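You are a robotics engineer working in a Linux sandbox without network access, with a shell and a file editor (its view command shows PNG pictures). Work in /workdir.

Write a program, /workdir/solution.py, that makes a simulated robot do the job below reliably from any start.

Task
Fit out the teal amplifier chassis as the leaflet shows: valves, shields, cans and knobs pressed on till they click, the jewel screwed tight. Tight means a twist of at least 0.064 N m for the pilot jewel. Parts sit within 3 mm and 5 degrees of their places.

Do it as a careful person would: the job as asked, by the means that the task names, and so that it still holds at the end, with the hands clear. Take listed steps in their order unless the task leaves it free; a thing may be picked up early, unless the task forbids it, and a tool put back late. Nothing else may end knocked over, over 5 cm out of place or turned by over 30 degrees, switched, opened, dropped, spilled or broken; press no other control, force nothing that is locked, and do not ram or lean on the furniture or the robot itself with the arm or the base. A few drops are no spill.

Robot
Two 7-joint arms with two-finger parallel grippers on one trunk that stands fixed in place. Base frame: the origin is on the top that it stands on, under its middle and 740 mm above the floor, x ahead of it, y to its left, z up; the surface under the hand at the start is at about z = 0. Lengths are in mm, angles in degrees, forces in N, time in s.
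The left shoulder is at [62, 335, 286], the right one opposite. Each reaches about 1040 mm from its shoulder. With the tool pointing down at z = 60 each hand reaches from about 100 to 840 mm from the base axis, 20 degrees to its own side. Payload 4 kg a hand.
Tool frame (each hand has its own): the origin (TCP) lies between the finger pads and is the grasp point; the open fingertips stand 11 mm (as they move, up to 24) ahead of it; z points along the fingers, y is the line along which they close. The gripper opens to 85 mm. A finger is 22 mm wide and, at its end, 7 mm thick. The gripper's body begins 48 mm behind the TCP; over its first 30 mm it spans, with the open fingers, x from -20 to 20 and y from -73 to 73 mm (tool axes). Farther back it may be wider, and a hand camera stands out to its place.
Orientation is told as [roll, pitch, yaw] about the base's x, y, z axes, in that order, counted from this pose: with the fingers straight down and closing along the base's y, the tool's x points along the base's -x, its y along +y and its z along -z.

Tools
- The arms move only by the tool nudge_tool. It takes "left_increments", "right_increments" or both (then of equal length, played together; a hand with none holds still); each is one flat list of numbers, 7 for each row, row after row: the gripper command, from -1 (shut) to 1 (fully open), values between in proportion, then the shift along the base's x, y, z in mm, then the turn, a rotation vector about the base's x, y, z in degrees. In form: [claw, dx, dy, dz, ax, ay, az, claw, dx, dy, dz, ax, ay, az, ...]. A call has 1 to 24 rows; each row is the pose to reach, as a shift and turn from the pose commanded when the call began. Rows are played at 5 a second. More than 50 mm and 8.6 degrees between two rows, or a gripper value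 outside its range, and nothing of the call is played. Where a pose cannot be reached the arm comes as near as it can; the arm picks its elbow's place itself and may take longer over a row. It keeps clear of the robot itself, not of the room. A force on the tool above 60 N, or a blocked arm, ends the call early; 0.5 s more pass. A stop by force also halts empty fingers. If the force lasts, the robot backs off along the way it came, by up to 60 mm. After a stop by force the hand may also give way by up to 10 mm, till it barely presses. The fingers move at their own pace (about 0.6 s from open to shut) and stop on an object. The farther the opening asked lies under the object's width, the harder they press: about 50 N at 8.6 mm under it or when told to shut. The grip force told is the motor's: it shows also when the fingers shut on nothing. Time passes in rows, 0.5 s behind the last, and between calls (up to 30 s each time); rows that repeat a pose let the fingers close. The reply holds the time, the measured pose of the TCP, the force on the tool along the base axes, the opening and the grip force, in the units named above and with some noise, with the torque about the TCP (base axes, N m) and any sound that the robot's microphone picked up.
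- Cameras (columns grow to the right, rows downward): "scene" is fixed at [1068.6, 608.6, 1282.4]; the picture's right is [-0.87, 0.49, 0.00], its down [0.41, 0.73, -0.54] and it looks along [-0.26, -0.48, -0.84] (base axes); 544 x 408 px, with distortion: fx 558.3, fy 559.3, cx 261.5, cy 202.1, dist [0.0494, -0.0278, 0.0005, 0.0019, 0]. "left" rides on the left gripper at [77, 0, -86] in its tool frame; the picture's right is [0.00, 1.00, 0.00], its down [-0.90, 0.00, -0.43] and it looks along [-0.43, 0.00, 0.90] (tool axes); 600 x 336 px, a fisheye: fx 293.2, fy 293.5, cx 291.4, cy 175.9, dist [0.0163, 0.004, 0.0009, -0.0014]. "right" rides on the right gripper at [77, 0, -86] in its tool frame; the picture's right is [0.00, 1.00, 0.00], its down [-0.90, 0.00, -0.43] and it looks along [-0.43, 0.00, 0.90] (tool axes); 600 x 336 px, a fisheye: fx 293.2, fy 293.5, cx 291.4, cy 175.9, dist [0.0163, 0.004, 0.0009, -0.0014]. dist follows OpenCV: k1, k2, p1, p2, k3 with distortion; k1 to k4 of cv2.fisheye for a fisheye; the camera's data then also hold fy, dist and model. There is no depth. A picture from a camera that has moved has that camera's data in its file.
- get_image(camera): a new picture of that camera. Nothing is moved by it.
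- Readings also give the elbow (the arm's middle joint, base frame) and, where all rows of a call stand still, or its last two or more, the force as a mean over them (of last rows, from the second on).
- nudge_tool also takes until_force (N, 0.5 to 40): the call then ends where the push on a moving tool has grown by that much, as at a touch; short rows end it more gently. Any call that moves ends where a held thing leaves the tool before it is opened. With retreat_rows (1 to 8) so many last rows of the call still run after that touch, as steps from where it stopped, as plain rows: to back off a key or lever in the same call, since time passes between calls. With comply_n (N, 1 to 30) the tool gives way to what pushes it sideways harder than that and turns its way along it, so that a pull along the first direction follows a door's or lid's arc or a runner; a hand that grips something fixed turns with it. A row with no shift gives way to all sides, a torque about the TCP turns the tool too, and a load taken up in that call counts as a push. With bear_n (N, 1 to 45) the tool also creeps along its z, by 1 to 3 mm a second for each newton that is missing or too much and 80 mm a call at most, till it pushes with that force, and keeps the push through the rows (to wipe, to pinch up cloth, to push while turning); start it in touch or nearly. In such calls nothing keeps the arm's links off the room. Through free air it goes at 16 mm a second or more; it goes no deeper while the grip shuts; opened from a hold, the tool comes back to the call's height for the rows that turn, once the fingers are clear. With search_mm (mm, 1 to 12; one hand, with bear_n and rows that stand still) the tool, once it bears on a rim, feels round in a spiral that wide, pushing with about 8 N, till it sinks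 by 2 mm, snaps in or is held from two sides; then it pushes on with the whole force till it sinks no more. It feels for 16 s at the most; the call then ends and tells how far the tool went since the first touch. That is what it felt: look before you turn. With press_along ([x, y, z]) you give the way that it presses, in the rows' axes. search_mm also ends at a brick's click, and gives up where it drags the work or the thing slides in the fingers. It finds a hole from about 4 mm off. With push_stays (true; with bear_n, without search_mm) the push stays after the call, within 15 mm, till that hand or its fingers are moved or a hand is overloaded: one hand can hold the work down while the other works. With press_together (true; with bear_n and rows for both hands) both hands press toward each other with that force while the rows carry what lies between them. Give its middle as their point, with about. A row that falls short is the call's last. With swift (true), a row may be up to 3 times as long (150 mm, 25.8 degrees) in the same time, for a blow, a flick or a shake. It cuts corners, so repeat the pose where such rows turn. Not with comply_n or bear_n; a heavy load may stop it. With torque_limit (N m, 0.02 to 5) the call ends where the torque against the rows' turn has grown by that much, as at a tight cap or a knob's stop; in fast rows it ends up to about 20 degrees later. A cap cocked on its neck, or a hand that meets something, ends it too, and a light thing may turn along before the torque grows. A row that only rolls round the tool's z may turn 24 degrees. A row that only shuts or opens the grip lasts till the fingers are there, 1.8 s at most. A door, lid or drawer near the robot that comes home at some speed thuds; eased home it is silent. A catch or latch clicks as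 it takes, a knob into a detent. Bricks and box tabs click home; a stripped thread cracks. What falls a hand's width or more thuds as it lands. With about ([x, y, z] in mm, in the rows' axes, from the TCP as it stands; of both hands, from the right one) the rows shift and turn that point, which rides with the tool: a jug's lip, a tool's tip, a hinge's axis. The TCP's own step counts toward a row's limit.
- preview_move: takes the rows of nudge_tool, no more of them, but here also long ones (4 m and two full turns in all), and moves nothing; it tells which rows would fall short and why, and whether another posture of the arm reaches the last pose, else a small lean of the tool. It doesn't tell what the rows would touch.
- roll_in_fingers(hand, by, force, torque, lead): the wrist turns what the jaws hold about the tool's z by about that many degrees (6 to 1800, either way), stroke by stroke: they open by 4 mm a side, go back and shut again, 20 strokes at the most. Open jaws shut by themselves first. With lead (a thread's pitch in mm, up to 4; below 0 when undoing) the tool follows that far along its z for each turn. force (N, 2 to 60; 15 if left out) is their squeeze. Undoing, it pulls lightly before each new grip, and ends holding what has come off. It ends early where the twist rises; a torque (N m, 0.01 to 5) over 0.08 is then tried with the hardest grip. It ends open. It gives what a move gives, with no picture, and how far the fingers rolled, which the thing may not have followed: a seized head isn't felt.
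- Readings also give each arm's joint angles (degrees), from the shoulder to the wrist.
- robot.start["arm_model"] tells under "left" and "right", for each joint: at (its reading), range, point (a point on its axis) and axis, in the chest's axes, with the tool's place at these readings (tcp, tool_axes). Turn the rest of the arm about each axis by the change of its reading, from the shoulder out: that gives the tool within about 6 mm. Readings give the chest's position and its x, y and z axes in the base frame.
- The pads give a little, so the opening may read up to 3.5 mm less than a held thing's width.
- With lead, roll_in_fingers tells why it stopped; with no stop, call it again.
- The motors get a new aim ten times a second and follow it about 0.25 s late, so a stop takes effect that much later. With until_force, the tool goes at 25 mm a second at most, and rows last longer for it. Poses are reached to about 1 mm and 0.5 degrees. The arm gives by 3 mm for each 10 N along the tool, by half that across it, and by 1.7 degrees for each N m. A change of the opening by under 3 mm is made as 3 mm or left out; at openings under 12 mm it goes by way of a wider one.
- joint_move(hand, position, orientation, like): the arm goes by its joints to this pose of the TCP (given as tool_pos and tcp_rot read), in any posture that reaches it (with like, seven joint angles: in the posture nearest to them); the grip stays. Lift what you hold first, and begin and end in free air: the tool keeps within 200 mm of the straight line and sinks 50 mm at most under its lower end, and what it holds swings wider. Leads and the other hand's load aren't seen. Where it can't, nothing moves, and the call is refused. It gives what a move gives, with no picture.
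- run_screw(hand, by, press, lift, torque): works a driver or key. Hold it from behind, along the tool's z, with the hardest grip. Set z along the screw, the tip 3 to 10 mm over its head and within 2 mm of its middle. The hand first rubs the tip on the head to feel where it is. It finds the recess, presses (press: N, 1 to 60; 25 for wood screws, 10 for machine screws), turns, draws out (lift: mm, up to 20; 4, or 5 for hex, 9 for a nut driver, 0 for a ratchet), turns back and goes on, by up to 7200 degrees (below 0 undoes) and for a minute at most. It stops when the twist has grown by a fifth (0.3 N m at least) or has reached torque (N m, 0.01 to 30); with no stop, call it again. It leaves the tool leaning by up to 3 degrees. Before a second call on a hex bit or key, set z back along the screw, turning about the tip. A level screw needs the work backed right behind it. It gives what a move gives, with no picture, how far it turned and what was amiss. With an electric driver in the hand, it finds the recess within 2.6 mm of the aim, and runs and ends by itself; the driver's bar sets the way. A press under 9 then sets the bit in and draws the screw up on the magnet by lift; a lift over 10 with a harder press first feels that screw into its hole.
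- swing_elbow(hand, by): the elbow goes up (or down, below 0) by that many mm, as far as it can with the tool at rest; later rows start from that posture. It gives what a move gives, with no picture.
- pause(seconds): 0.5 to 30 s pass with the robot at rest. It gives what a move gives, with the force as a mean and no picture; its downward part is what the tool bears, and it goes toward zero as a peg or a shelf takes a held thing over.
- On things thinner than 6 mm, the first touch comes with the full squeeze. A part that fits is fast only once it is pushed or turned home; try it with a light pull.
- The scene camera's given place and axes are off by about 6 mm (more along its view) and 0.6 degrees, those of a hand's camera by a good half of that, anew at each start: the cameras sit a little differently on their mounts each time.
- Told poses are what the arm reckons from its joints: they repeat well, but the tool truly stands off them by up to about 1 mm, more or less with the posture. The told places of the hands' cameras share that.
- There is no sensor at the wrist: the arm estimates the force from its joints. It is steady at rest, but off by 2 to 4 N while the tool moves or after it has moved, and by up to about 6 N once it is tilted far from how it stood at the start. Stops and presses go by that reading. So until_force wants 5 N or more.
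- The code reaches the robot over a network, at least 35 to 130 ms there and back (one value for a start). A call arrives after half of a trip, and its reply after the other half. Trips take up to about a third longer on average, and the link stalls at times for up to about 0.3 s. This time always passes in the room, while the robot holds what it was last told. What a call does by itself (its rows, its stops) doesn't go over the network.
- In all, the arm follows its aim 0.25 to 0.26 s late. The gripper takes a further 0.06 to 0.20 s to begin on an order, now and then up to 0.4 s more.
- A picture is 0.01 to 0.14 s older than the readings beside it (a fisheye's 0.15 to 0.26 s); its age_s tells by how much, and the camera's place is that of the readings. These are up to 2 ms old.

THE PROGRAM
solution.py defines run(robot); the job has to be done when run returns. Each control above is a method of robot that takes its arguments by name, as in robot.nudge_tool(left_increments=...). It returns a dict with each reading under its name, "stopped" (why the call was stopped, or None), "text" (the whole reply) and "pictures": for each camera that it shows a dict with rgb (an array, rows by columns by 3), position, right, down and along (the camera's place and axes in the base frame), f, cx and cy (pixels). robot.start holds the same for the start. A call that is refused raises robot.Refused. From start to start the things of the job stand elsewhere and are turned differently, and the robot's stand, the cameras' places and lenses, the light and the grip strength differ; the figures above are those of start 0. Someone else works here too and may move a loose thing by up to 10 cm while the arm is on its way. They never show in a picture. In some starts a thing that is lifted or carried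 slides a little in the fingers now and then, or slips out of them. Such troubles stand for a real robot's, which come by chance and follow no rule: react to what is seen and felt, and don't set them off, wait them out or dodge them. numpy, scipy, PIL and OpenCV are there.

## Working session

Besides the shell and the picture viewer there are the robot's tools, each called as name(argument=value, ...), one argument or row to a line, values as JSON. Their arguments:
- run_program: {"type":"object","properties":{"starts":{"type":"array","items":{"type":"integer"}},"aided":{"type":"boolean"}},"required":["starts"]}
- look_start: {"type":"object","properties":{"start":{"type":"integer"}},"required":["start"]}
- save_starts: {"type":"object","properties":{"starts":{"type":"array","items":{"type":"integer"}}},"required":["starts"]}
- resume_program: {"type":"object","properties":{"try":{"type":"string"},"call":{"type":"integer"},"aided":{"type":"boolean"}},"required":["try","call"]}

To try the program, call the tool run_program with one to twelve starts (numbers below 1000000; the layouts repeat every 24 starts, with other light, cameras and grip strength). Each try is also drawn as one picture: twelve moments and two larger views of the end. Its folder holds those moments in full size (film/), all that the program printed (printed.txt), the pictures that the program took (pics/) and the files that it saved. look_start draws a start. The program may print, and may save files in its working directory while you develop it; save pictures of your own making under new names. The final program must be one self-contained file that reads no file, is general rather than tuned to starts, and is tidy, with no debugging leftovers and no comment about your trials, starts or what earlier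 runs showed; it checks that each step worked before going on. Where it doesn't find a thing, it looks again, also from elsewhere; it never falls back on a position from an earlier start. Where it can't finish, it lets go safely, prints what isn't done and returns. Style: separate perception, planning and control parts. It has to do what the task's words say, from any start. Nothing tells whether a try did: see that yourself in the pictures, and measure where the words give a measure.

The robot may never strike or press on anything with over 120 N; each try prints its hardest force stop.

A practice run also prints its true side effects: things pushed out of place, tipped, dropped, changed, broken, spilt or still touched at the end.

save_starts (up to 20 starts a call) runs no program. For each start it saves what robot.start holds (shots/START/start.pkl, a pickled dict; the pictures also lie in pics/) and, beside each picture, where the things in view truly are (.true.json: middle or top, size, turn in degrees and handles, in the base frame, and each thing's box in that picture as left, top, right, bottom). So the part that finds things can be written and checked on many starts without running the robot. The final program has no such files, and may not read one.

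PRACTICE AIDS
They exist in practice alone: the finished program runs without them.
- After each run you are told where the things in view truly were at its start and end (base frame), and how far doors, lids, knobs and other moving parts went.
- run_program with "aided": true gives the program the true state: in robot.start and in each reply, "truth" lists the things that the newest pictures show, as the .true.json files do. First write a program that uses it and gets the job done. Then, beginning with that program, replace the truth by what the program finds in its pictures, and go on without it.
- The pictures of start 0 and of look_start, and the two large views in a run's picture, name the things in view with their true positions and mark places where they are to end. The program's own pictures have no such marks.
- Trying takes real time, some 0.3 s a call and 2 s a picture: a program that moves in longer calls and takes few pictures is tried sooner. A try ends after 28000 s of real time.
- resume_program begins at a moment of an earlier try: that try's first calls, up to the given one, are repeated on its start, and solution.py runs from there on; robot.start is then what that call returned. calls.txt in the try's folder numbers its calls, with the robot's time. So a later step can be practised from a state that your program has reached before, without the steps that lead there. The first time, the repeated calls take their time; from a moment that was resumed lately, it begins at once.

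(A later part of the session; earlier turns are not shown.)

View /workdir/tmp/a.png

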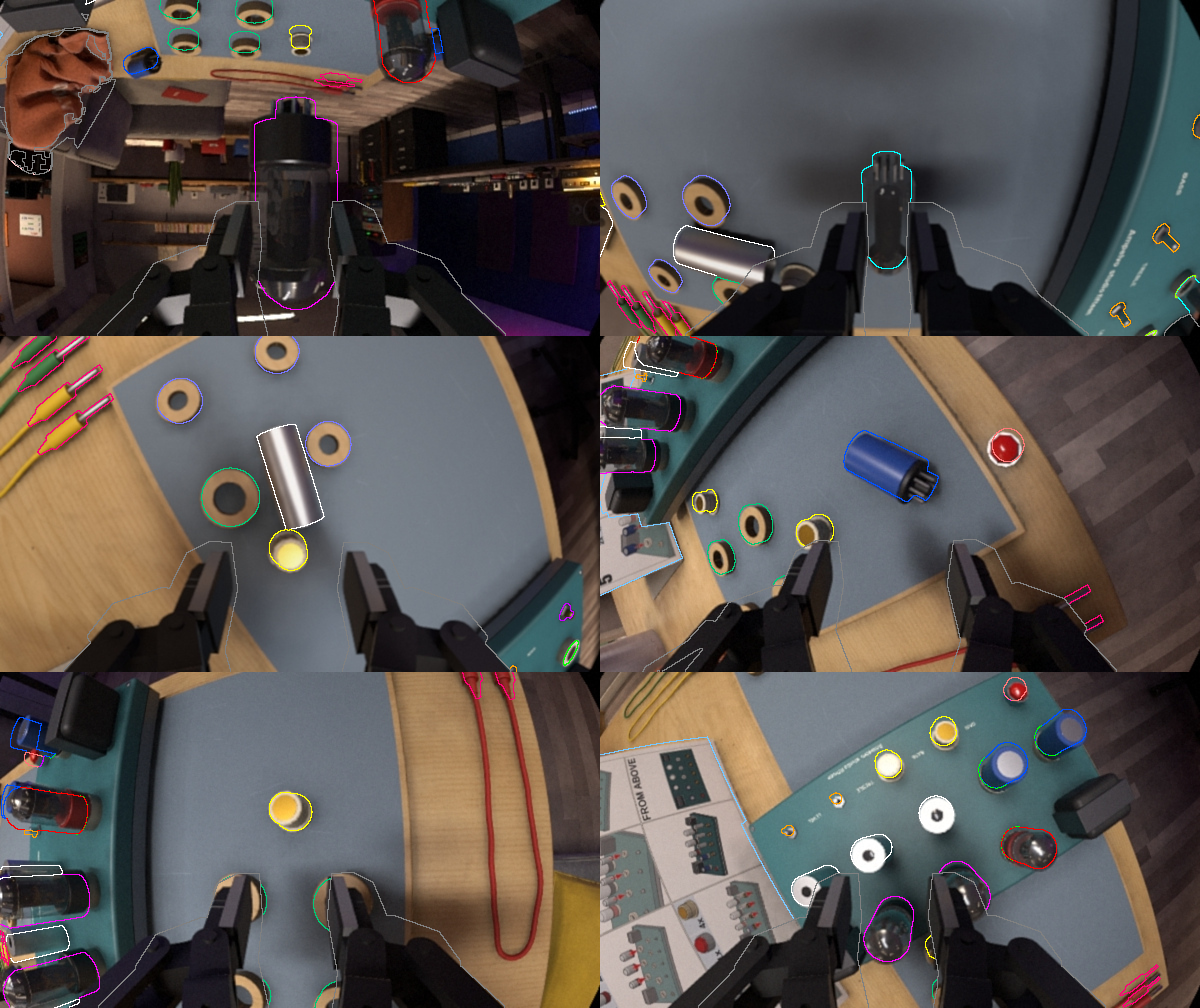

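```bash
cd /workdir; ls; ls runs | tail -40; ls data | head -80; wc -l src/*.py | tail -20; cat dev/tr.sh; free -m
```

```text
build.py
data
dev
nets
pics
runs
shots
solution.py
src
start0
tmp
011_start9
012_start13
012_start14
012_start15
012_start16
012_start17
012_start18
012_start19
012_start20
012_start21
012_start22
012_start23
013_start0
014_start0
015_start0
016_start0
017_start0
018_start0
019_start0
020_start0
021_start0
022_start0
023_start0
024_start0
025_start25
025_start26
026_start26
026_start29
027_start48
027_start49
027_start50
027_start51
027_start52
027_start53
027_start54
027_start55
027_start56
027_start57
027_start58
027_start60
010_start0.pkl
010_start1.pkl
011_start10.pkl
011_start11.pkl
011_start12.pkl
011_start2.pkl
011_start3.pkl
011_start4.pkl
011_start5.pkl
011_start6.pkl
011_start7.pkl
011_start8.pkl
011_start9.pkl
012_start13.pkl
012_start14.pkl
012_start15.pkl
012_start16.pkl
012_start17.pkl
012_start18.pkl
012_start19.pkl
012_start20.pkl
012_start21.pkl
012_start22.pkl
012_start23.pkl
027_start49.pkl
   256 src/a_models.py
    49 src/b1_camera.py
    60 src/b2_network.py
   135 src/b3_view.py
   135 src/b4_fit.py
   136 src/b5_bench.py
    70 src/c_kinematics.py
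    98 src/d1_routes.py
   144 src/d2_grasps.py
   116 src/d3_planner.py
   134 src/e_control.py
   360 src/f_job.py
   959 src/z_weights.py
  2652 total
#!/bin/bash
export MALLOC_MMAP_THRESHOLD_=1000000000 MALLOC_TRIM_THRESHOLD_=1000000000 MALLOC_ARENA_MAX=1
cd /workdir; exec nice -n 10 python3 dev/train.py "$@" > "${1%.pkl}.log" 2>&1
               total        used        free      shared  buff/cache   available
Mem:            3984         383        3456          13         390        3601
Swap:              0           0           0
```

```bash
cd /workdir; cat dev/wrap.py; cat dev/aid.py
```

```text
# ---- dev recorder ----
import pickle,traceback,inspect,time as _time
_run=run;LOG=[];PICS=[];CTX={}
def _r(v,n=1): return np.round(np.asarray(v,float),n).tolist()
def _stack(): return '>'.join(f.function for f in inspect.stack(0)[::-1] if f.function in Job.__dict__ and f.function not in('work','advance'))
class Rec:
    def __init__(s,robot): s.r=robot;s.start=robot.start;s.Refused=robot.Refused;s.n=0;s.last=robot.start
    def __getattr__(s,name):
        def f(**k):
            r=getattr(s.r,name)(**k);s.n+=1;side=k.get('camera') or k.get('hand') or ('left' if 'left_increments' in k else 'right')
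            e=dict(n=s.n,name=name,side=side,stack=_stack(),k=k,r={a:b for a,b in r.items() if a!='pictures'})
            job=CTX['job'];arm=job.arms[side]
            if name=='get_image':
                p=dict(r['pictures'][side]);p['jpg']=cv2.imencode('.jpg',p.pop('rgb')[...,::-1],[cv2.IMWRITE_JPEG_QUALITY,97,cv2.IMWRITE_JPEG_SAMPLING_FACTOR,cv2.IMWRITE_JPEG_SAMPLING_FACTOR_444])[1]
                b=lambda q:(q.kind.name,q.centre,q.axis,q.sureness,q.evidence)
                e.update(pic=p,tool=arm.pose,width=arm.reading('width'),mount=arm.camera.mount,held=b(arm.held) if arm.held else None,loose=[b(q) for q in job.bench.loose],chassis=job.bench.chassis,board=job.bench.board,scenery=job.bench.scenery,fitted=[(q.kind.name,q.xy) for q in job.bench.fitted])
            else: s.last=r
            LOG.append(e);return r
        return f
TRACE=open('trace.txt','w');_print=print;BRIEF=[]
def say(*a): _print(f"[{CTX['rec'].n} t{CTX['rec'].last['time']:.0f}]",*a,file=TRACE,flush=True)
def print(*a): say(*a);BRIEF.append(f"[{CTX['rec'].n}] "+' '.join(map(str,a)))
def _truth(kind,centre):
    for e in LOG[::-1][:1]:
        c=[t for t in e['r'].get('truth',[]) if t['name']==kind.name]
        c=[t for t in c if np.linalg.norm(t['centre']-centre)<130]
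        if c: return min(c,key=lambda t:np.linalg.norm(t['centre']-centre))
def _wrap(cls,name,before=None,after=None):
    g=getattr(cls,name)
    def f(self,*a,**k):
        st=before(self,*a,**k) if before else None
        r=g(self,*a,**k)
        if after: after(self,r,st,*a,**k)
        return r
    setattr(cls,name,f)
def _err(b):
    t=_truth(b.kind,b.centre)
    return f"err {_r(b.centre-t['centre'])} tilt {b.tilt:.0f}/{t['tilt']}" if t else ''
def _pick(s,m):
    g=np.linalg.inv(m.part.frame)@m.grasp
    say('PICK',m.side,m.part.kind.name,_r(m.part.centre,0),_err(m.part),f"sure {m.part.sureness:.1f} lean {angle_between(m.grasp[:3,2],-UP):.0f} grip {angle_between(g[:3,2],-UP):.0f} merit {m.merit:.1f} ->",'SEAT' if m.final else ('UP' if m.goal.tilt<1 else 'LIE',_r(m.goal.centre,0)))
_wrap(Job,'pick',_pick)
_fh=find_held
def find_held(old,view,tool):
    h=_fh(old,view,tool)
    say('  held',_err(old.moved(tool)),'| seen',*(('foot moved',_r(h.at(0)-old.at(0)),f"{angle_between(h.axis,old.axis):.0f} ev {h.evidence}") if h else ()));return h
def _foot(arm): return _r(apply(np.linalg.inv(CTX['job'].bench.chassis),[arm.held.moved(arm.pose).at(0)])[0]) if arm.held else None
def _push(s,r,st,f,floor):
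    F=s.reading('force')-s.unloaded
    CTX.setdefault('td',[]).append(f"{_foot(s) or _r(s.pose[2,3])}@{F[2]:.0f}/{np.hypot(*F[:2]):.0f}{'S' if 'snap' in s.sounds else ''}".replace(' ',''))
def _flush(*a,**k):
    if CTX.get('td'): t=CTX.pop('td');say('  pushes',len(t),*(t if len(t)<9 else t[:3]+['..']+t[-4:]))
    if CTX.get('ro'): t=CTX.pop('ro');say('  rolls',len(t),sum(a for a,b in t),[(a,i) for i,(a,b) in enumerate(t) if b])
_wrap(Arm,'push',None,_push)
_wrap(Arm,'rise',_flush)
_wrap(Arm,'feel_round',None,lambda s,r,st,*a:CTX.setdefault('td',[]).append(f"spiral{_foot(s)}".replace(' ','')))
_wrap(Arm,'roll',None,lambda s,r,st,*a,**k:CTX.setdefault('ro',[]).append(r))
_wrap(Job,'recover',lambda s,p:say('  RECOVER',[(a.side,a.reply['stopped'],a.sounds) for a in s.arms.values() if a.reply['stopped'] or a.sounds]))
_wrap(Job,'survey',None,lambda s,r,st:say('  survey',s.counted,len(s.bench.fitted)))
_wrap(Bench,'refit_chassis',lambda s,v:s.chassis,lambda s,r,st,v:say('  refit',r,_r(apply(np.linalg.inv(st)@s.chassis,[(*CTX['place'].xy,0)])[0][:2]-CTX['place'].xy),_r(heading_of(s.chassis[:3,0]))))
_wrap(Job,'advance',lambda s,p:CTX.update(place=p))
_wrap(Job,'get_to_know_bench',None,lambda s,r,st:say('chassis',_r(s.bench.chassis[:2,3]),_r(heading_of(s.bench.chassis[:3,0])),len(s.bench.scenery),s.bench.part_count))
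_wrap(Job,'__init__',None,lambda s,r,st,*a:CTX.update(job=s))
def run(robot):
    CTX['rec']=Rec(robot);t=_time.process_time()
    try: _run(CTX['rec'])
    except BaseException: print(traceback.format_exc())
    print('cpu',round(_time.process_time()-t),'calls',len(LOG),'pics',sum('pic' in e for e in LOG),'MB',__import__('resource').getrusage(0).ru_maxrss//1000)
    _print('\n'.join(BRIEF)[-500:])
    pickle.dump(dict(log=LOG,start={k:v for k,v in robot.start.items() if k!='pictures'}),open('log.pkl','wb'))
# ---- dev: truth corrects the perceived parts, and extra pictures are taken ----
import os
_SCENE=pickle.load(open('/workdir/tmp/scenes.pkl','rb'))[int(os.getcwd().split('start')[-1])%24]
_upd=Bench.update;_rng=np.random.default_rng(int(os.getcwd().split('start')[-1]))
def _update(s,views):
    old=list(s.loose);found=_upd(s,views);T=[t for t in LOG[-1]['r']['truth'] if t['name'] in [k.name for k in PART_KINDS]];job=CTX['job']
    held=[a.held.moved(a.pose).centre for a in job.arms.values() if a.is_holding]
    s.loose=[b for b in s.loose if b.kind is LEAD_PLUG or (b.kind is JEWEL and not any(p.kind is JEWEL for p in s.fitted) and not any(np.linalg.norm(b.centre-t['centre'])<18 or t['name']==JEWEL.name for t in T)) or any(t['name']==b.kind.name and np.linalg.norm(b.centre-t['centre'])<14 for t in T)]
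    J=[b for b in s.loose if b.kind is JEWEL];J0=[b for b in old if b.kind is JEWEL] or [Body(JEWEL,np.array(p,float),a,1.) for n,p,a,_ in _SCENE if n==JEWEL.name]
    if len(J)>1: k=min(J,key=lambda b:np.linalg.norm(b.centre-J0[0].centre));s.loose=[b for b in s.loose if b is k or b not in J]
    for t in T:
        kind=[k for k in KINDS if k.name==t['name']][0];c=np.array(t['centre'])
        near=[b for b in s.loose if np.linalg.norm(b.centre-c)<14 and b.kind is kind];same=[b for b in near+old if b.kind is kind and np.linalg.norm(b.centre-c)<25]
        if any(p.kind is kind and np.linalg.norm(s.seat(p).centre-c)<8 for p in s.fitted) or any(np.linalg.norm(h-c)<12 for h in held):
            s.loose=[q for q in s.loose if q not in near];continue
        good=[b for b in near if np.linalg.norm(b.centre-c)<2.5 and abs(b.tilt-t['tilt'])<4]
        if good: b=good[0]
        else:
            A=[np.array([np.cos(h)*np.sin(k),np.sin(h)*np.sin(k),np.cos(k)]) for k in[np.radians(t['tilt'])] for h in (np.radians([t['yaw']+90,t['yaw']-90]) if abs(t['tilt']-90)<5 or not same else [np.radians(heading_of(same[0].axis))])]
            b=Body(kind,c,max(A,key=lambda a:a@same[0].axis) if same else A[0],1.,50)
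        s.loose=[q for q in s.loose if q not in near]+[b];found.append(b)
        if kind is SHIELD:
            k0=[a for n,p,a,_ in _SCENE if n==kind.name and np.linalg.norm(p-c)<5] or [q.axis for q in old if q.kind is kind and np.linalg.norm(q.centre-c)<25]
            if k0 and k0[0]@b.axis<0: b.axis=-b.axis
    return [b for b in found if b in s.loose and np.any([np.linalg.norm(b.centre-v.eye)<v.range for v in views])]
Bench.update=_update
Bench.check_fitted=lambda s,v:None
def _chassis_truth(s):
    t=LOG[-1]['r']['truth'][0];return level_pose(*t['centre'][:2],t['yaw'])
_loc=Bench.locate
def _locate(s,views):
    old=s.chassis;ok=_loc(s,views)
    if old is not None and CTX.get('known'):
        t=_chassis_truth(s);s.chassis=old if np.linalg.norm(t[:3,3]-old[:3,3])<4 else s.chassis if np.linalg.norm(t[:3,3]-s.chassis[:3,3])<4 else t
    return ok
Bench.locate=_locate
Bench.refit_chassis=lambda s,v:np.linalg.norm(_chassis_truth(s)[:3,3]-s.chassis[:3,3])<6
_wrap(Job,'get_to_know_bench',None,lambda s,r,st:CTX.update(known=True))
_fh2=find_held
def find_held(old,view,tool):
    _fh2(old,view,tool);t=_truth(old.kind,old.moved(tool).centre)
    if not t: return None
    c=apply(np.linalg.inv(tool),[t['centre']])[0]*[1,0,1];a=old.axis
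    if abs(old.moved(tool).tilt-t['tilt'])>3.5 and abs(a[1])<.7:
        a=min((turn([0,1,0],k)@a for k in range(-40,41)),key=lambda q:abs(angle_between(tool[:3,:3]@q,UP)-t['tilt'])+.02*np.linalg.norm(old.centre-old.axis*(old.axis@(old.centre-[0,0,12]))+q*(old.axis@(old.centre-[0,0,12]))-c)*20)
    return Body(old.kind,c,a)
_fb=fit_body
def fit_body(body,views,spread=(6,6,6,20,20),**o):
    r=_fb(body,views,spread,**o)
    if spread[0]==.5:
        t=_truth(body.kind,body.centre)
        if t: return (body,50) if np.linalg.norm(body.centre-t['centre'])<4 else (body,0)
    return r
_wrap(Job,'pick',None,lambda s,arm,st,m:arm.view(140,True))
_nm=Planner.next_move
Planner.next_move=lambda s,place,doubt,fav:_nm(s,place,doubt+.25,fav)
def _extra(s,r,st,place):
    n=len(s.bench.fitted)
    if n>CTX.get('n',0):
        CTX['n']=n
        if n in CTX.setdefault('circ',(_rng.integers(4,6),6,_rng.integers(7,9),_rng.integers(10,13),14)):
            side=_rng.choice(['left','right']);ob=s.bench.obstacles()
            W=[(apply(s.bench.chassis,[(_rng.uniform(-120,120),_rng.uniform(-40,40),70)])[0],turn(UP,_rng.uniform(0,360))@unit([_rng.uniform(.2,1),0,1]),pose_of(np.zeros(3),turn(UP,y)@TOOL_DOWN)) for y in np.sort(_rng.uniform(55,305,5))]
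            arm=s.take_turn(side,ob);s.look(arm,W[:3],195,ob);s.look(arm,W[3:],_rng.uniform(260,385),ob)
_wrap(Job,'advance',None,_extra)
def _far(s,r,st,arm,goal):
    if goal.tilt<1: s.look(arm,[(goal.centre,turn(UP,_rng.uniform(0,360))@unit([_rng.uniform(0,.8),0,1]),None)],_rng.uniform(250,385),s.bench.obstacles())
_wrap(Job,'set_down',None,_far)
```

```bash
cd /workdir/dev; (for r in 027_start48 027_start51 027_start52 027_start53 027_start58 026_start26 026_start29; do OPENBLAS_NUM_THREADS=1 python3 mktask.py /workdir/runs/$r; done > ../tmp/mk1.log 2>&1 &) ; (for r in 027_start50 027_start54 027_start55 027_start56 027_start57 027_start60 025_start25 025_start26; do OPENBLAS_NUM_THREADS=1 python3 mktask.py /workdir/runs/$r; done > ../tmp/mk2.log 2>&1 &) ; cat mktask.py; cat train.py; cat net.py
```

```text
"""mktask.py runs...: labelled pictures of aided task runs -> data/<run>.pkl"""
from lg import *
from label import *
from mkdata import pack,shift,leaf
from calib import calib
from scipy.optimize import linear_sum_assignment as lsa
SC=pickle.load(open('/workdir/tmp/scenes.pkl','rb'))
def place_of(k,xy): return [p for st in LEAFLET_STEPS for p in st if p.kind.name==k and p.xy==xy][0]
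def cal_of(r,P):
    f=r+'/cal.pkl'
    if not os.path.exists(f):
        sh=[dict(e['pic'],rgb=rgb_of(e),side=e['side'],truth=e['r']['truth']) for e in P if 'get_to_know_bench>circle' in e['stack']]
        c=calib(sh);pickle.dump({k:c[k] for k in('mount','chassis','med','n')},open(f,'wb'))
    return pickle.load(open(f,'rb'))
def scenes(r,D=None):
    """for each picture: (entry, camera pose, chassis, bodies with .w weights, unsure bodies, held body in tool frame)"""
    D=D or readlog(r);n=num(r)%24;P=[e for e in D['log'] if 'pic' in e];c=cal_of(r,P)
    known=collections.defaultdict(dict)
    for e in P:
        for k,p,a,su,ev in e['loose']: known[k][tuple(p.round(2))]=(p,a,e['n'])
    state=[dict(name=k,centre=np.array(p,float),axis=a,ok=ok,tilt=angle_between(a,UP),first=True) for k,p,a,ok in SC[n]]
    ch0=P[0]['r']['truth'][0];out=[];holds=collections.defaultdict(list)
    for e in P:
        T=e['r']['truth'];ch=c['chassis'];tc=[t for t in T if 'chassis' in t['name']]
        if tc:
            d=np.subtract(tc[0]['centre'],ch0['centre'])
            if np.linalg.norm(d)>3 or abs(wrap(tc[0]['yaw']-ch0['yaw']))>1: ch=level_pose(*tc[0]['centre'][:2],tc[0]['yaw'])
            else: ch=shifted(ch,.7*d)
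        for kind in PART_KINDS:
            A=[s for s in state if s['name']==kind.name];B=[t for t in T if t['name']==kind.name]
            for s in A: s['now']=False
            if not B: continue
            for i,j in zip(*lsa(np.sqrt(np.linalg.norm(np.array([s['centre'] for s in A])[:,None]-[t['centre'] for t in B],axis=-1)))):
                s,t=A[i],B[j];p=np.array(t['centre']);s['now']=True
                if np.linalg.norm(p-s['centre'])<2.1 and abs(t['tilt']-s['tilt'])<3 and s['ok']: s['centre']=p;continue
                s['first']=False;near=sorted([(np.linalg.norm(q-p)+abs(angle_between(a,UP)-t['tilt'])/3,m,a) for q,a,m in known[kind.name].values() if m>e['n']-40 and np.linalg.norm(q-p)<25],key=lambda x:x[0])
                ax,ok=UP,t['tilt']<3
                if not ok and near:
                    a=near[0][2]
                    if abs(t['tilt']-90)<5: ax=max((hd(t['yaw']+k,t['tilt']) for k in(90,-90)),key=lambda q:q@a);ok=ax@a>.93
                    else: ax=hd(heading_of(a),t['tilt']);ok=near[0][0]<4
                s.update(centre=p,axis=ax,ok=ok,tilt=t['tilt'])
        bodies=[];unsure=[];held=None;rest=list(state)
        for k,xy in e['fitted']:
            b=place_of(k,xy).seated.moved(ch);b.w=1.5;bodies.append(b);A=[s for s in rest if s['name']==k]
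            s=min(A,key=lambda s:np.linalg.norm(s['centre']-b.centre)*s['now']+20*(not s['now']));rest=[q for q in rest if q is not s]
            if s['now'] and np.linalg.norm(s['centre']-b.centre)>3: unsure.append(b)
        if e['held']:
            h=Body(BYNAME[e['held'][0]],*e['held'][1:3]);w=h.moved(e['tool']);A=[s for s in rest if s['name']==h.kind.name]
            s=min(A,key=lambda s:np.linalg.norm(s['centre']-w.centre)*s['now']+45*(not s['now']))
            if h.kind.width-6<e['width']:
                rest=[q for q in rest if q is not s];ok=True
                if s['now']:
                    h.centre=apply(np.linalg.inv(e['tool']),[s['centre']])[0];ok=abs(s['tilt']-w.tilt)<3.6 and abs(h.centre[1])<3;h.centre[1]=0
                    s['ok']=False
                else: s.update(centre=w.centre,ok=False,first=False);ok=h.kind is JEWEL
                held=h;held.ok=ok;holds[(e['side'],h.kind.name,round(e['held'][2][0],3),round(e['held'][2][2],3))].append(h)
        for s in rest:
            if s['name']==JEWEL.name and not s['now'] and not s['first']:
                q=[x for x in e['loose'] if x[0]==JEWEL.name]
                if q: s.update(centre=q[0][1],axis=q[0][2],ok=q[0][4]>0)
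            b=Body(BYNAME[s['name']],s['centre'],s['axis']);b.w=.35 if s['first'] else 3 if s['tilt']<3 and b.kind not in(KNOB,JEWEL) else 1.;bodies.append(b)
            if not s['ok']: unsure.append(b)
        plugs=[t for t in T if 'patch plug' in t['name']];fx=fixed_bodies(ch,np.add((640,10),shift[n]))
        if any(min(np.linalg.norm(b.centre-t['centre']) for b in fx if b.kind is LEAD_PLUG)>9 for t in plugs): break
        out.append([e,told(e['pic'])@c['mount'][e['side']],ch,bodies+fx,unsure,held])
    for H in holds.values():
        C=np.array([h.centre for h in H])
        for h,p in zip(H,C): h.centre=C[np.linalg.norm(C-p,axis=1)<2.2].mean(0)
    return out,c
if __name__=='__main__':
  for r in sys.argv[1:]:
    n=num(r)%24;S,c=scenes(r);out=[];seen=[];mat=np.add((640,10),shift[n]);nh=nu=0
    for e,T,ch,B,un,held in S:
        key=(len(e['fitted']),e['held'] and e['held'][0])
        if sum(k==key and np.linalg.norm(t[:3]-T[:3])<12 for k,t in seen)>0: continue
        if 'survey' in e['stack'] and sum(k==key for k,t in seen)>45: continue
        seen.append((key,T))
        if held: b=held.moved(e['tool']);b.w=1.2;B=B+[b];un=un+([] if held.ok else [b]);nh+=held.ok
        rgb=rgb_of(e);ids,table=render(T,rgb,B,ch,mat,leaf[n],finger_mask(LENS,c['mount'][e['side']],e['width'],(336,600)),un);nu+=len(un)>0
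        cen=np.array([proj(T,b.centre) for b in B]);w=np.ones(len(table),'f4')
        for j in range(3,len(table)):
            b=B[np.argmin(np.linalg.norm(cen-table[j,1:3],axis=1))];w[j]=getattr(b,'w',.7)*(5 if held and b is B[-1] else 1)
        out.append(pack(rgb,ids,np.column_stack([table,w])))
    pickle.dump(out,open(f'/workdir/data/{os.path.basename(r)}.pkl','wb'));print(r[-11:],len(S),len(out),'held',nh,'with unsure',nu,'cal',c['n'],round(c['med'],2),flush=True)
"""train.py out.pkl steps [init.pkl] [lr] [threads] [qat]"""
from net import *
import pickle,sys,time,threading
N=160;BATCH=16
def load(pattern='/workdir/data/*.pkl',skip=()):
    D=[];A=[];Wt=[]
    for f in sorted(glob.glob(pattern)):
        if any(f.endswith(s) for s in skip): continue
        for s in pickle.load(open(f,'rb')):
            t=s[2];ids=cv2.imdecode(s[1],0);cnt=np.bincount(ids.ravel(),minlength=256)
            for j in range(3,len(t)):
                k=int(t[j,0]);d=t[j,6]
                if d>520 or cnt[j]<40 or not(0<t[j,1]<600 and 0<t[j,2]<336): continue
                w=(1.5,1.2,1.2,1.5,.8,1,2.5,.15,.25,.25,.6,.08,.1,.08)[k-1]*min(1,(260/d)**2)
                if t.shape[1]>8: w*=t[j,8]
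                A.append((len(D),j));Wt.append(w)
            D.append(s)
    return D,A,np.cumsum(Wt)/np.sum(Wt)
def sample(data,rng):
    D,A,cum=data;i,j=A[min(np.searchsorted(cum,rng.random()),len(A)-1)];jp,pn,t=D[i][:3];rgb=cv2.imdecode(jp,cv2.IMREAD_COLOR_RGB);ids=cv2.imdecode(pn,0)
    c=t[j,1:3]+0;s=min(np.exp(rng.uniform(np.log(.9),np.log(1.95)))*t[j,6]/293,rng.uniform(1.2,1.5))
    if rng.random()<.15: c=rng.uniform([30,30],[570,300]);s=rng.uniform(.7,1.4)
    c=c+rng.uniform(-42,42,2)/s;c=np.clip(c,[40/s,40/s],[600-40/s,336-40/s])
    a=rng.uniform(0,2*np.pi) if rng.random()<.7 else rng.integers(4)*np.pi/2
    R=np.array([[np.cos(a),-np.sin(a)],[np.sin(a),np.cos(a)]])@np.diag([1,rng.choice([-1,1])])
    M=np.column_stack([R*s,(N-1)/2-s*R@c])
    if s<.8: rgb=cv2.GaussianBlur(rgb,(0,0),.35/s)
    im=cv2.warpAffine(rgb,M,(N,N),flags=cv2.INTER_LINEAR).astype('f4')/255
    I=cv2.warpAffine(ids,M,(N,N),flags=cv2.INTER_NEAREST,borderValue=255)
    if rng.random()<.25: im=cv2.GaussianBlur(im,(0,0),rng.uniform(.4,1.1))
    g=im.mean(-1,keepdims=True);im=np.maximum(g+(im-g)*np.float32(rng.uniform(.8,1.2)),0)
    im=im**np.float32(np.exp(rng.normal(0,.12)))*np.exp(rng.normal(0,.2)+rng.normal(0,.06,3)).astype('f4')
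    if rng.random()<.3: im*=np.exp(cv2.resize(rng.normal(-.1,.3,(4,4)).astype('f4'),(N,N),interpolation=cv2.INTER_CUBIC))[...,None]
    if rng.random()<.3: im+=rng.standard_normal((N,N,3),'f4')*np.float32(rng.uniform(0,.02))
    im=(np.sqrt(np.clip(im,0,1))-np.float32(.6))*4
    cls=np.zeros(256,int);cls[:len(t)]=t[:,0];sub=np.stack([I[::2,::2],I[::2,1::2],I[1::2,::2],I[1::2,1::2]]).reshape(4,-1)
    valid=(sub!=255).all(0);C=cls[sub];top=sub.max(0);fg=np.flatnonzero(valid&(top>2)&((sub==top).sum(0)>=2));k=top[fg]
    px=np.column_stack([fg%(N//2),fg//(N//2)])*2+.5
    tgt=np.column_stack([t[k,5],(t[k,1:3]@M[:,:2].T+M[:,2]-px)/16,t[k,3:5]@R.T]).astype('f4')
    ppm=s*293/np.maximum(t[:,6],1);wi=np.clip(ppm/.8,0,1)**2;area=np.bincount(k,minlength=len(t))
    wr=(wi[k]*np.minimum(12/np.sqrt(area[k]),2)).astype('f4')
    return im,C,valid,fg,tgt,wr,(cls[k]<=7)|(cls[k]==14)
def loss(o,C,valid,fg,tgt,wr,hasaxis):
    o=o.reshape(-1,o.shape[-1]);z=o[:,:NCLS]-o[:,:NCLS].max(1,keepdims=True);e=np.exp(z);S=e.sum(1,keepdims=True);p=e/S;n=np.arange(len(o))
    w=valid*np.where((C>14).any(0),np.float32(.3),np.float32(1));ce=((np.log(S[:,0])-z[n,C].mean(0))*w).sum()
    for c in C: p[n,c]-=.25
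    d=np.zeros_like(o);d[:,:NCLS]=p*w[:,None];r=o[fg,NCLS:]-tgt
    no=np.sqrt((r[:,1:3]**2).sum(1)+.01);na=np.sqrt((r[:,[0,3,4]]**2).sum(1)+.25);g=np.empty_like(r)
    g[:,1:3]=r[:,1:3]/no[:,None]*1.0;g[:,[0,3,4]]=r[:,[0,3,4]]*(hasaxis/na)[:,None]*1.5;d[fg,NCLS:]=g*wr[:,None]
    return d/1000,np.array([ce/1000,(np.hypot(r[:,1],r[:,2])*wr).sum()*16,wr.sum(),(np.linalg.norm(r[:,[0,3,4]],axis=1)*wr*hasaxis).sum(),(wr*hasaxis).sum()])
def ns(g):
    x=g/(np.linalg.norm(g)+1e-12)
    for _ in range(5): a=x.T@x;x=3.4445*x+x@(-4.775*a+2.0315*a@a)
    return x
def steps_of(W): return [np.sqrt((w**2).mean())/(5 if 0<k<len(W)-4 else 24) for k,w in enumerate(W)]
def quant(W): return [(np.clip(np.round(w/q),-127,127)*q).astype('f4') for w,q in zip(W,steps_of(W))]
if __name__=='__main__':
    a=sys.argv+[None]*6;out,steps=a[1],int(a[2]);W,B=pickle.load(open(a[3],'rb')) if a[3] and a[3]!='-' else init();LR=float(a[4] or .015);NT=int(a[5] or 2);QAT=float(a[6] or 0)
    data=load(skip=os.environ.get('SKIP','').split());print(len(data[0]),len(data[1]),flush=True)
    rngs=[np.random.default_rng() for _ in range(NT)];P=W+B;m=[p*0 for p in P];v=[p*0 for p in P];tot=0;t0=time.time();gn=None
    for it in range(1,steps+1):
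        net=Net(quant(W) if it>steps*(1-QAT) else W,B);res=[None]*NT
        def work(q):
            G=net.grads();st=0
            for _ in range(BATCH//NT):
                s=sample(data,rngs[q]);keep=[];o=net.forward(s[0],keep);d,l=loss(o,*s[1:]);net.backward(keep,d.reshape(o.shape),G);st=st+l
            res[q]=(G,st)
        th=[threading.Thread(target=work,args=(q,)) for q in range(1,NT)];[t.start() for t in th];work(0);[t.join() for t in th]
        tot=tot+sum(r[1] for r in res);f=min(it/100,1,(1-(it-1)/steps)/.7+.01)
        G=[np.bincount(IDX[k].ravel(),sum(r[0][0][k] for r in res).ravel()).reshape(W[k].shape).astype('f4') for k in range(len(W))]+[sum(r[0][1][k] for r in res).reshape(-1,4).sum(1) for k in range(len(W))]
        n=np.sqrt(sum((g**2).sum() for g in G));gn=n if gn is None else gn;clip=np.float32(min(1,2*gn/n));gn=.98*gn+.02*min(n,2*gn)
        for k,(p,g) in enumerate(zip(P,G)):
            g=g*clip
            if 0<k<len(W)-4:
                m[k]=.92*m[k]+g;u=ns((g+.92*m[k]).ravel()[IDX[k]].reshape(-1,p.shape[-1]*4))
                p*=np.float32(1-LR*f*.025);p-=np.float32(LR*f)*u.reshape(p.shape+(4,))[...,0]
            else:
                m[k]=.9*m[k]+.1*g;v[k]=.99*v[k]+.01*g*g;p-=(LR*f*.5*(m[k]/(1-.9**it))/(np.sqrt(v[k]/(1-.99**it))+1e-8)).astype('f4')
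        if it%250==0 or it==steps or it==20:
            k=250 if it>20 else 20;print(it,int(time.time()-t0),'ce %.4f off %.2f axis %.3f'%(tot[0]/k/BATCH,tot[1]/tot[2],tot[3]/tot[4]),flush=True);tot=0
            pickle.dump((quant(W) if it==steps and QAT else W,B),open(out,'wb'))
"""p4-equivariant U-net with hand-written backward pass (one crop at a time, padded flat layout)"""
import os;os.environ['OPENBLAS_NUM_THREADS']='1'
import numpy as np,ctypes,glob,cv2
cv2.setNumThreads(0)
_l=ctypes.CDLL(glob.glob(os.path.dirname(np.__file__)+'/../numpy.libs/libscipy_openblas*')[0])
_g=_l.scipy_cblas_sgemm64_;_I=ctypes.c_int64;_P=ctypes.c_void_p;_F=ctypes.c_float
_g.argtypes=[ctypes.c_int]*3+[_I]*3+[_F,_P,_I,_P,_I,_F,_P,_I];_g.restype=None
def conv(x,w,y,beta):
    """y[interior] = conv3x3(x) (+y); x,y padded (H+2,W+2,C) with one spare row; borders of y get garbage"""
    H,W,C=x.shape;O=w.shape[-1];n=(H-3)*W-2;px,pw,py=x.ctypes.data,w.ctypes.data,y.ctypes.data
    m=(n+2)//3;B=max(8,min(m,900000//(3*C*O)))
    for s in range(0,m,B):
        k=min(B,m-s)
        for ph in range(3):
            for r in range(3): _g(101,111,111,k,O,3*C,1.,px+4*C*(r*W+ph+3*s),3*C,pw+4*r*3*C*O,O,1. if r or beta else 0.,py+4*O*(W+1+ph+3*s),3*O)
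def wgrad(x,dy,dw):
    H,W,C=x.shape;O=dw.shape[-1];n=(H-3)*W-2;px,pw,py=x.ctypes.data,dw.ctypes.data,dy.ctypes.data
    m=(n+2)//3;B=max(8,min(m,900000//(3*C*O)))
    for s in range(0,m,B):
        k=min(B,m-s)
        for ph in range(3):
            for r in range(3): _g(101,112,111,3*C,O,k,1.,px+4*C*(r*W+ph+3*s),3*C,py+4*O*(W+1+ph+3*s),3*O,1.,pw+4*r*3*C*O,O)

NCLS=17
OPS=(('r',8),('d',12),('r',12),('d',16),('r',16),('d',20),('r',20),('r',20),('u',16),('r',16),('u',12),('r',12),('u',8),('r',8),('r',8))
def expand(w):
    """free [k,k,I,G,O] -> [k,k,I*G,O*4]"""
    return np.stack([np.rot90(np.roll(w,r,3),r) for r in range(4)],-1).reshape(w.shape[0],w.shape[1],-1,w.shape[-1]*4)
def shapes():
    S=[(4,4,3,1,8)];c=8
    for op,o in OPS: S.append((3,3,c,4,o));c=o
    return S+[(1,1,c,4,NCLS+3) for c in(20,16,12,8)]
# head: fields 0..NCLS-1 logits, NCLS axis z, NCLS+1 offset vector, NCLS+2 axis vector
HEAD=np.zeros((NCLS+3,4,NCLS+5),'f4')
for i in range(NCLS+1): HEAD[i,:,i]=.25
for j in range(2): HEAD[NCLS+1+j,:,NCLS+1+2*j]=[.5,0,-.5,0];HEAD[NCLS+1+j,:,NCLS+2+2*j]=[0,-.5,0,.5]
HEAD=HEAD.reshape(-1,NCLS+5)
IDX=[expand(np.arange(np.prod(s)).reshape(s)) for s in shapes()]
def init(seed=0):
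    rng=np.random.default_rng(seed);W=[]
    for s,op in zip(shapes(),'s'+''.join(o for o,_ in OPS)+'hhhh'):
        W.append((rng.normal(size=s)*np.sqrt(2/np.prod(s[:4]))*{'r':.4,'u':.6,'h':.3}.get(op,1)).astype('f4'))
    return W,[np.zeros(s[-1],'f4') for s in shapes()]
def down(g):
    e,o=g[::2],g[1::2];t=(e+o)*3;t[1:]+=o[:-1];t[0]+=e[0];t[:-1]+=e[1:];t[-1]+=o[-1];return t*np.float32(.25)
class Net:
    def __init__(s,W,B):
        s.W=[np.ascontiguousarray(w.ravel()[i]) for w,i in zip(W,IDX)];s.B=[np.repeat(b,4) for b in B]
        s.WT=[np.ascontiguousarray(w[::-1,::-1].transpose(0,1,3,2)) for w in s.W];s.H=[w[0,0]@HEAD for w in s.W[-4:]];s.hb=s.B[-1]@HEAD
    def grads(s): return [np.zeros_like(w) for w in s.W],[np.zeros_like(b) for b in s.B]
    def forward(s,im,keep=None):
        h,w=im.shape[0]//2,im.shape[1]//2;p=np.pad(im,((1,1),(1,1),(0,0)))
        col=np.lib.stride_tricks.as_strided(p,(h,w,4,12),(2*p.strides[0],2*p.strides[1],p.strides[0],4)).reshape(-1,48)
        x=(col@s.W[0].reshape(48,-1)+s.B[0]).reshape(h,w,-1);skips=[];tape=[];out=0;R=[]
        for k,(op,_) in enumerate(OPS,1):
            if op=='d':
                skips.append(x);r=np.maximum(x,0);r=r[::2]+r[1::2];a=np.zeros((r.shape[0]+3,r.shape[1]//2+2,r.shape[2]),'f4');a[1:-2,1:-1]=(r[:,::2]+r[:,1::2])*.25
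            else:
                a=np.zeros((x.shape[0]+3,x.shape[1]+2,x.shape[2]),'f4');np.maximum(x,0,out=a[1:-2,1:-1])
            y=np.empty(a.shape[:2]+s.B[k].shape,'f4');conv(a,s.W[k],y,0);y=y[1:-2,1:-1]+s.B[k];tape.append((x,a))
            if op=='r': y+=x;x=y
            elif op=='d': x=y
            else:
                r=a[1:-2,1:-1].reshape(-1,a.shape[2]);out=cv2.resize(out+(r@s.H[len(R)]).reshape(y.shape[:2]+(-1,)),None,fx=2,fy=2);R.append(r)
                sk=skips.pop();x=(sk.reshape(y.shape[0],2,y.shape[1],2,-1)+y[:,None,:,None]).reshape(sk.shape)
        r=np.maximum(x,0).reshape(h*w,-1)
        if keep is not None: keep[:]=[col,tape,r,R]
        return (r@s.H[3]+s.hb).reshape(h,w,-1)+out
    def backward(s,keep,do,G):
        col,tape,r,R=keep;GW,GB=G;h,w=do.shape[:2];dout=do;lv=3;do=do.reshape(h*w,-1)
        GW[-1][0,0]+=(r.T@do)@HEAD.T;GB[-1]+=(np.ones(len(do),'f4')@do)@HEAD.T;g=((do@s.H[3].T)*(r>0)).reshape(h,w,-1);skips=[]
        for k in range(len(OPS),0,-1):
            op=OPS[k-1][0];x,a=tape[k-1];dy=np.zeros(a.shape[:2]+s.B[k].shape,'f4')
            if op=='u':
                skips.append(g);t=g[::2]+g[1::2];dy[1:-2,1:-1]=t[:,::2]+t[:,1::2]
            else: dy[1:-2,1:-1]=g
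            wgrad(a,dy,GW[k]);f=dy.reshape(-1,dy.shape[2]);GB[k]+=np.ones(len(f),'f4')@f
            da=np.empty_like(a);conv(dy,s.WT[k],da,0);da=da[1:-2,1:-1]
            if op=='r': g=g+da*(x>0)
            elif op=='u':
                lv-=1;dout=down(down(dout).transpose(1,0,2)).transpose(1,0,2);f=dout.reshape(-1,dout.shape[2])
                GW[lv-4][0,0]+=(R[lv].T@f)@HEAD.T;g=(da+(f@s.H[lv].T).reshape(da.shape))*(x>0)
            else:
                g=((x>0).reshape(da.shape[0],2,da.shape[1],2,-1)*(da*.25)[:,None,:,None]).reshape(x.shape)+skips.pop()
        g=g.reshape(h*w,-1);GW[0]+=(col.T@g).reshape(GW[0].shape);GB[0]+=np.ones(len(g),'f4')@g
def prep(rgb): return (np.sqrt(rgb.astype('f4')/255)-.6)*4
if __name__=='__main__':
    W,B=init();print(sum(w.size for w in W));B=[b+.1 for b in B];n=Net(W,B);im=np.random.randn(32,48,3).astype('f4')
    o=n.forward(im);o2=np.rot90(n.forward(np.ascontiguousarray(np.rot90(im))),-1)
    print(abs(o[...,:18]-o2[...,:18]).max(),'vec',o[5,5,18:20],o2[5,5,18:20])
    keep=[];d=np.random.randn(*o.shape).astype('f4');n.forward(im,keep);G=n.grads();n.backward(keep,d,G)
    for k in(0,2,6,9,15,16,17,19):
        e=np.random.randn(*W[k].shape).astype('f4')*1e-4;f=lambda s:(Net(W[:k]+[W[k]+s*e]+W[k+1:],B).forward(im)*d).sum(dtype='f8')
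        print(k,(f(1)-f(-1))/2,(G[0][k]*e.ravel()[IDX[k]]).sum())
```

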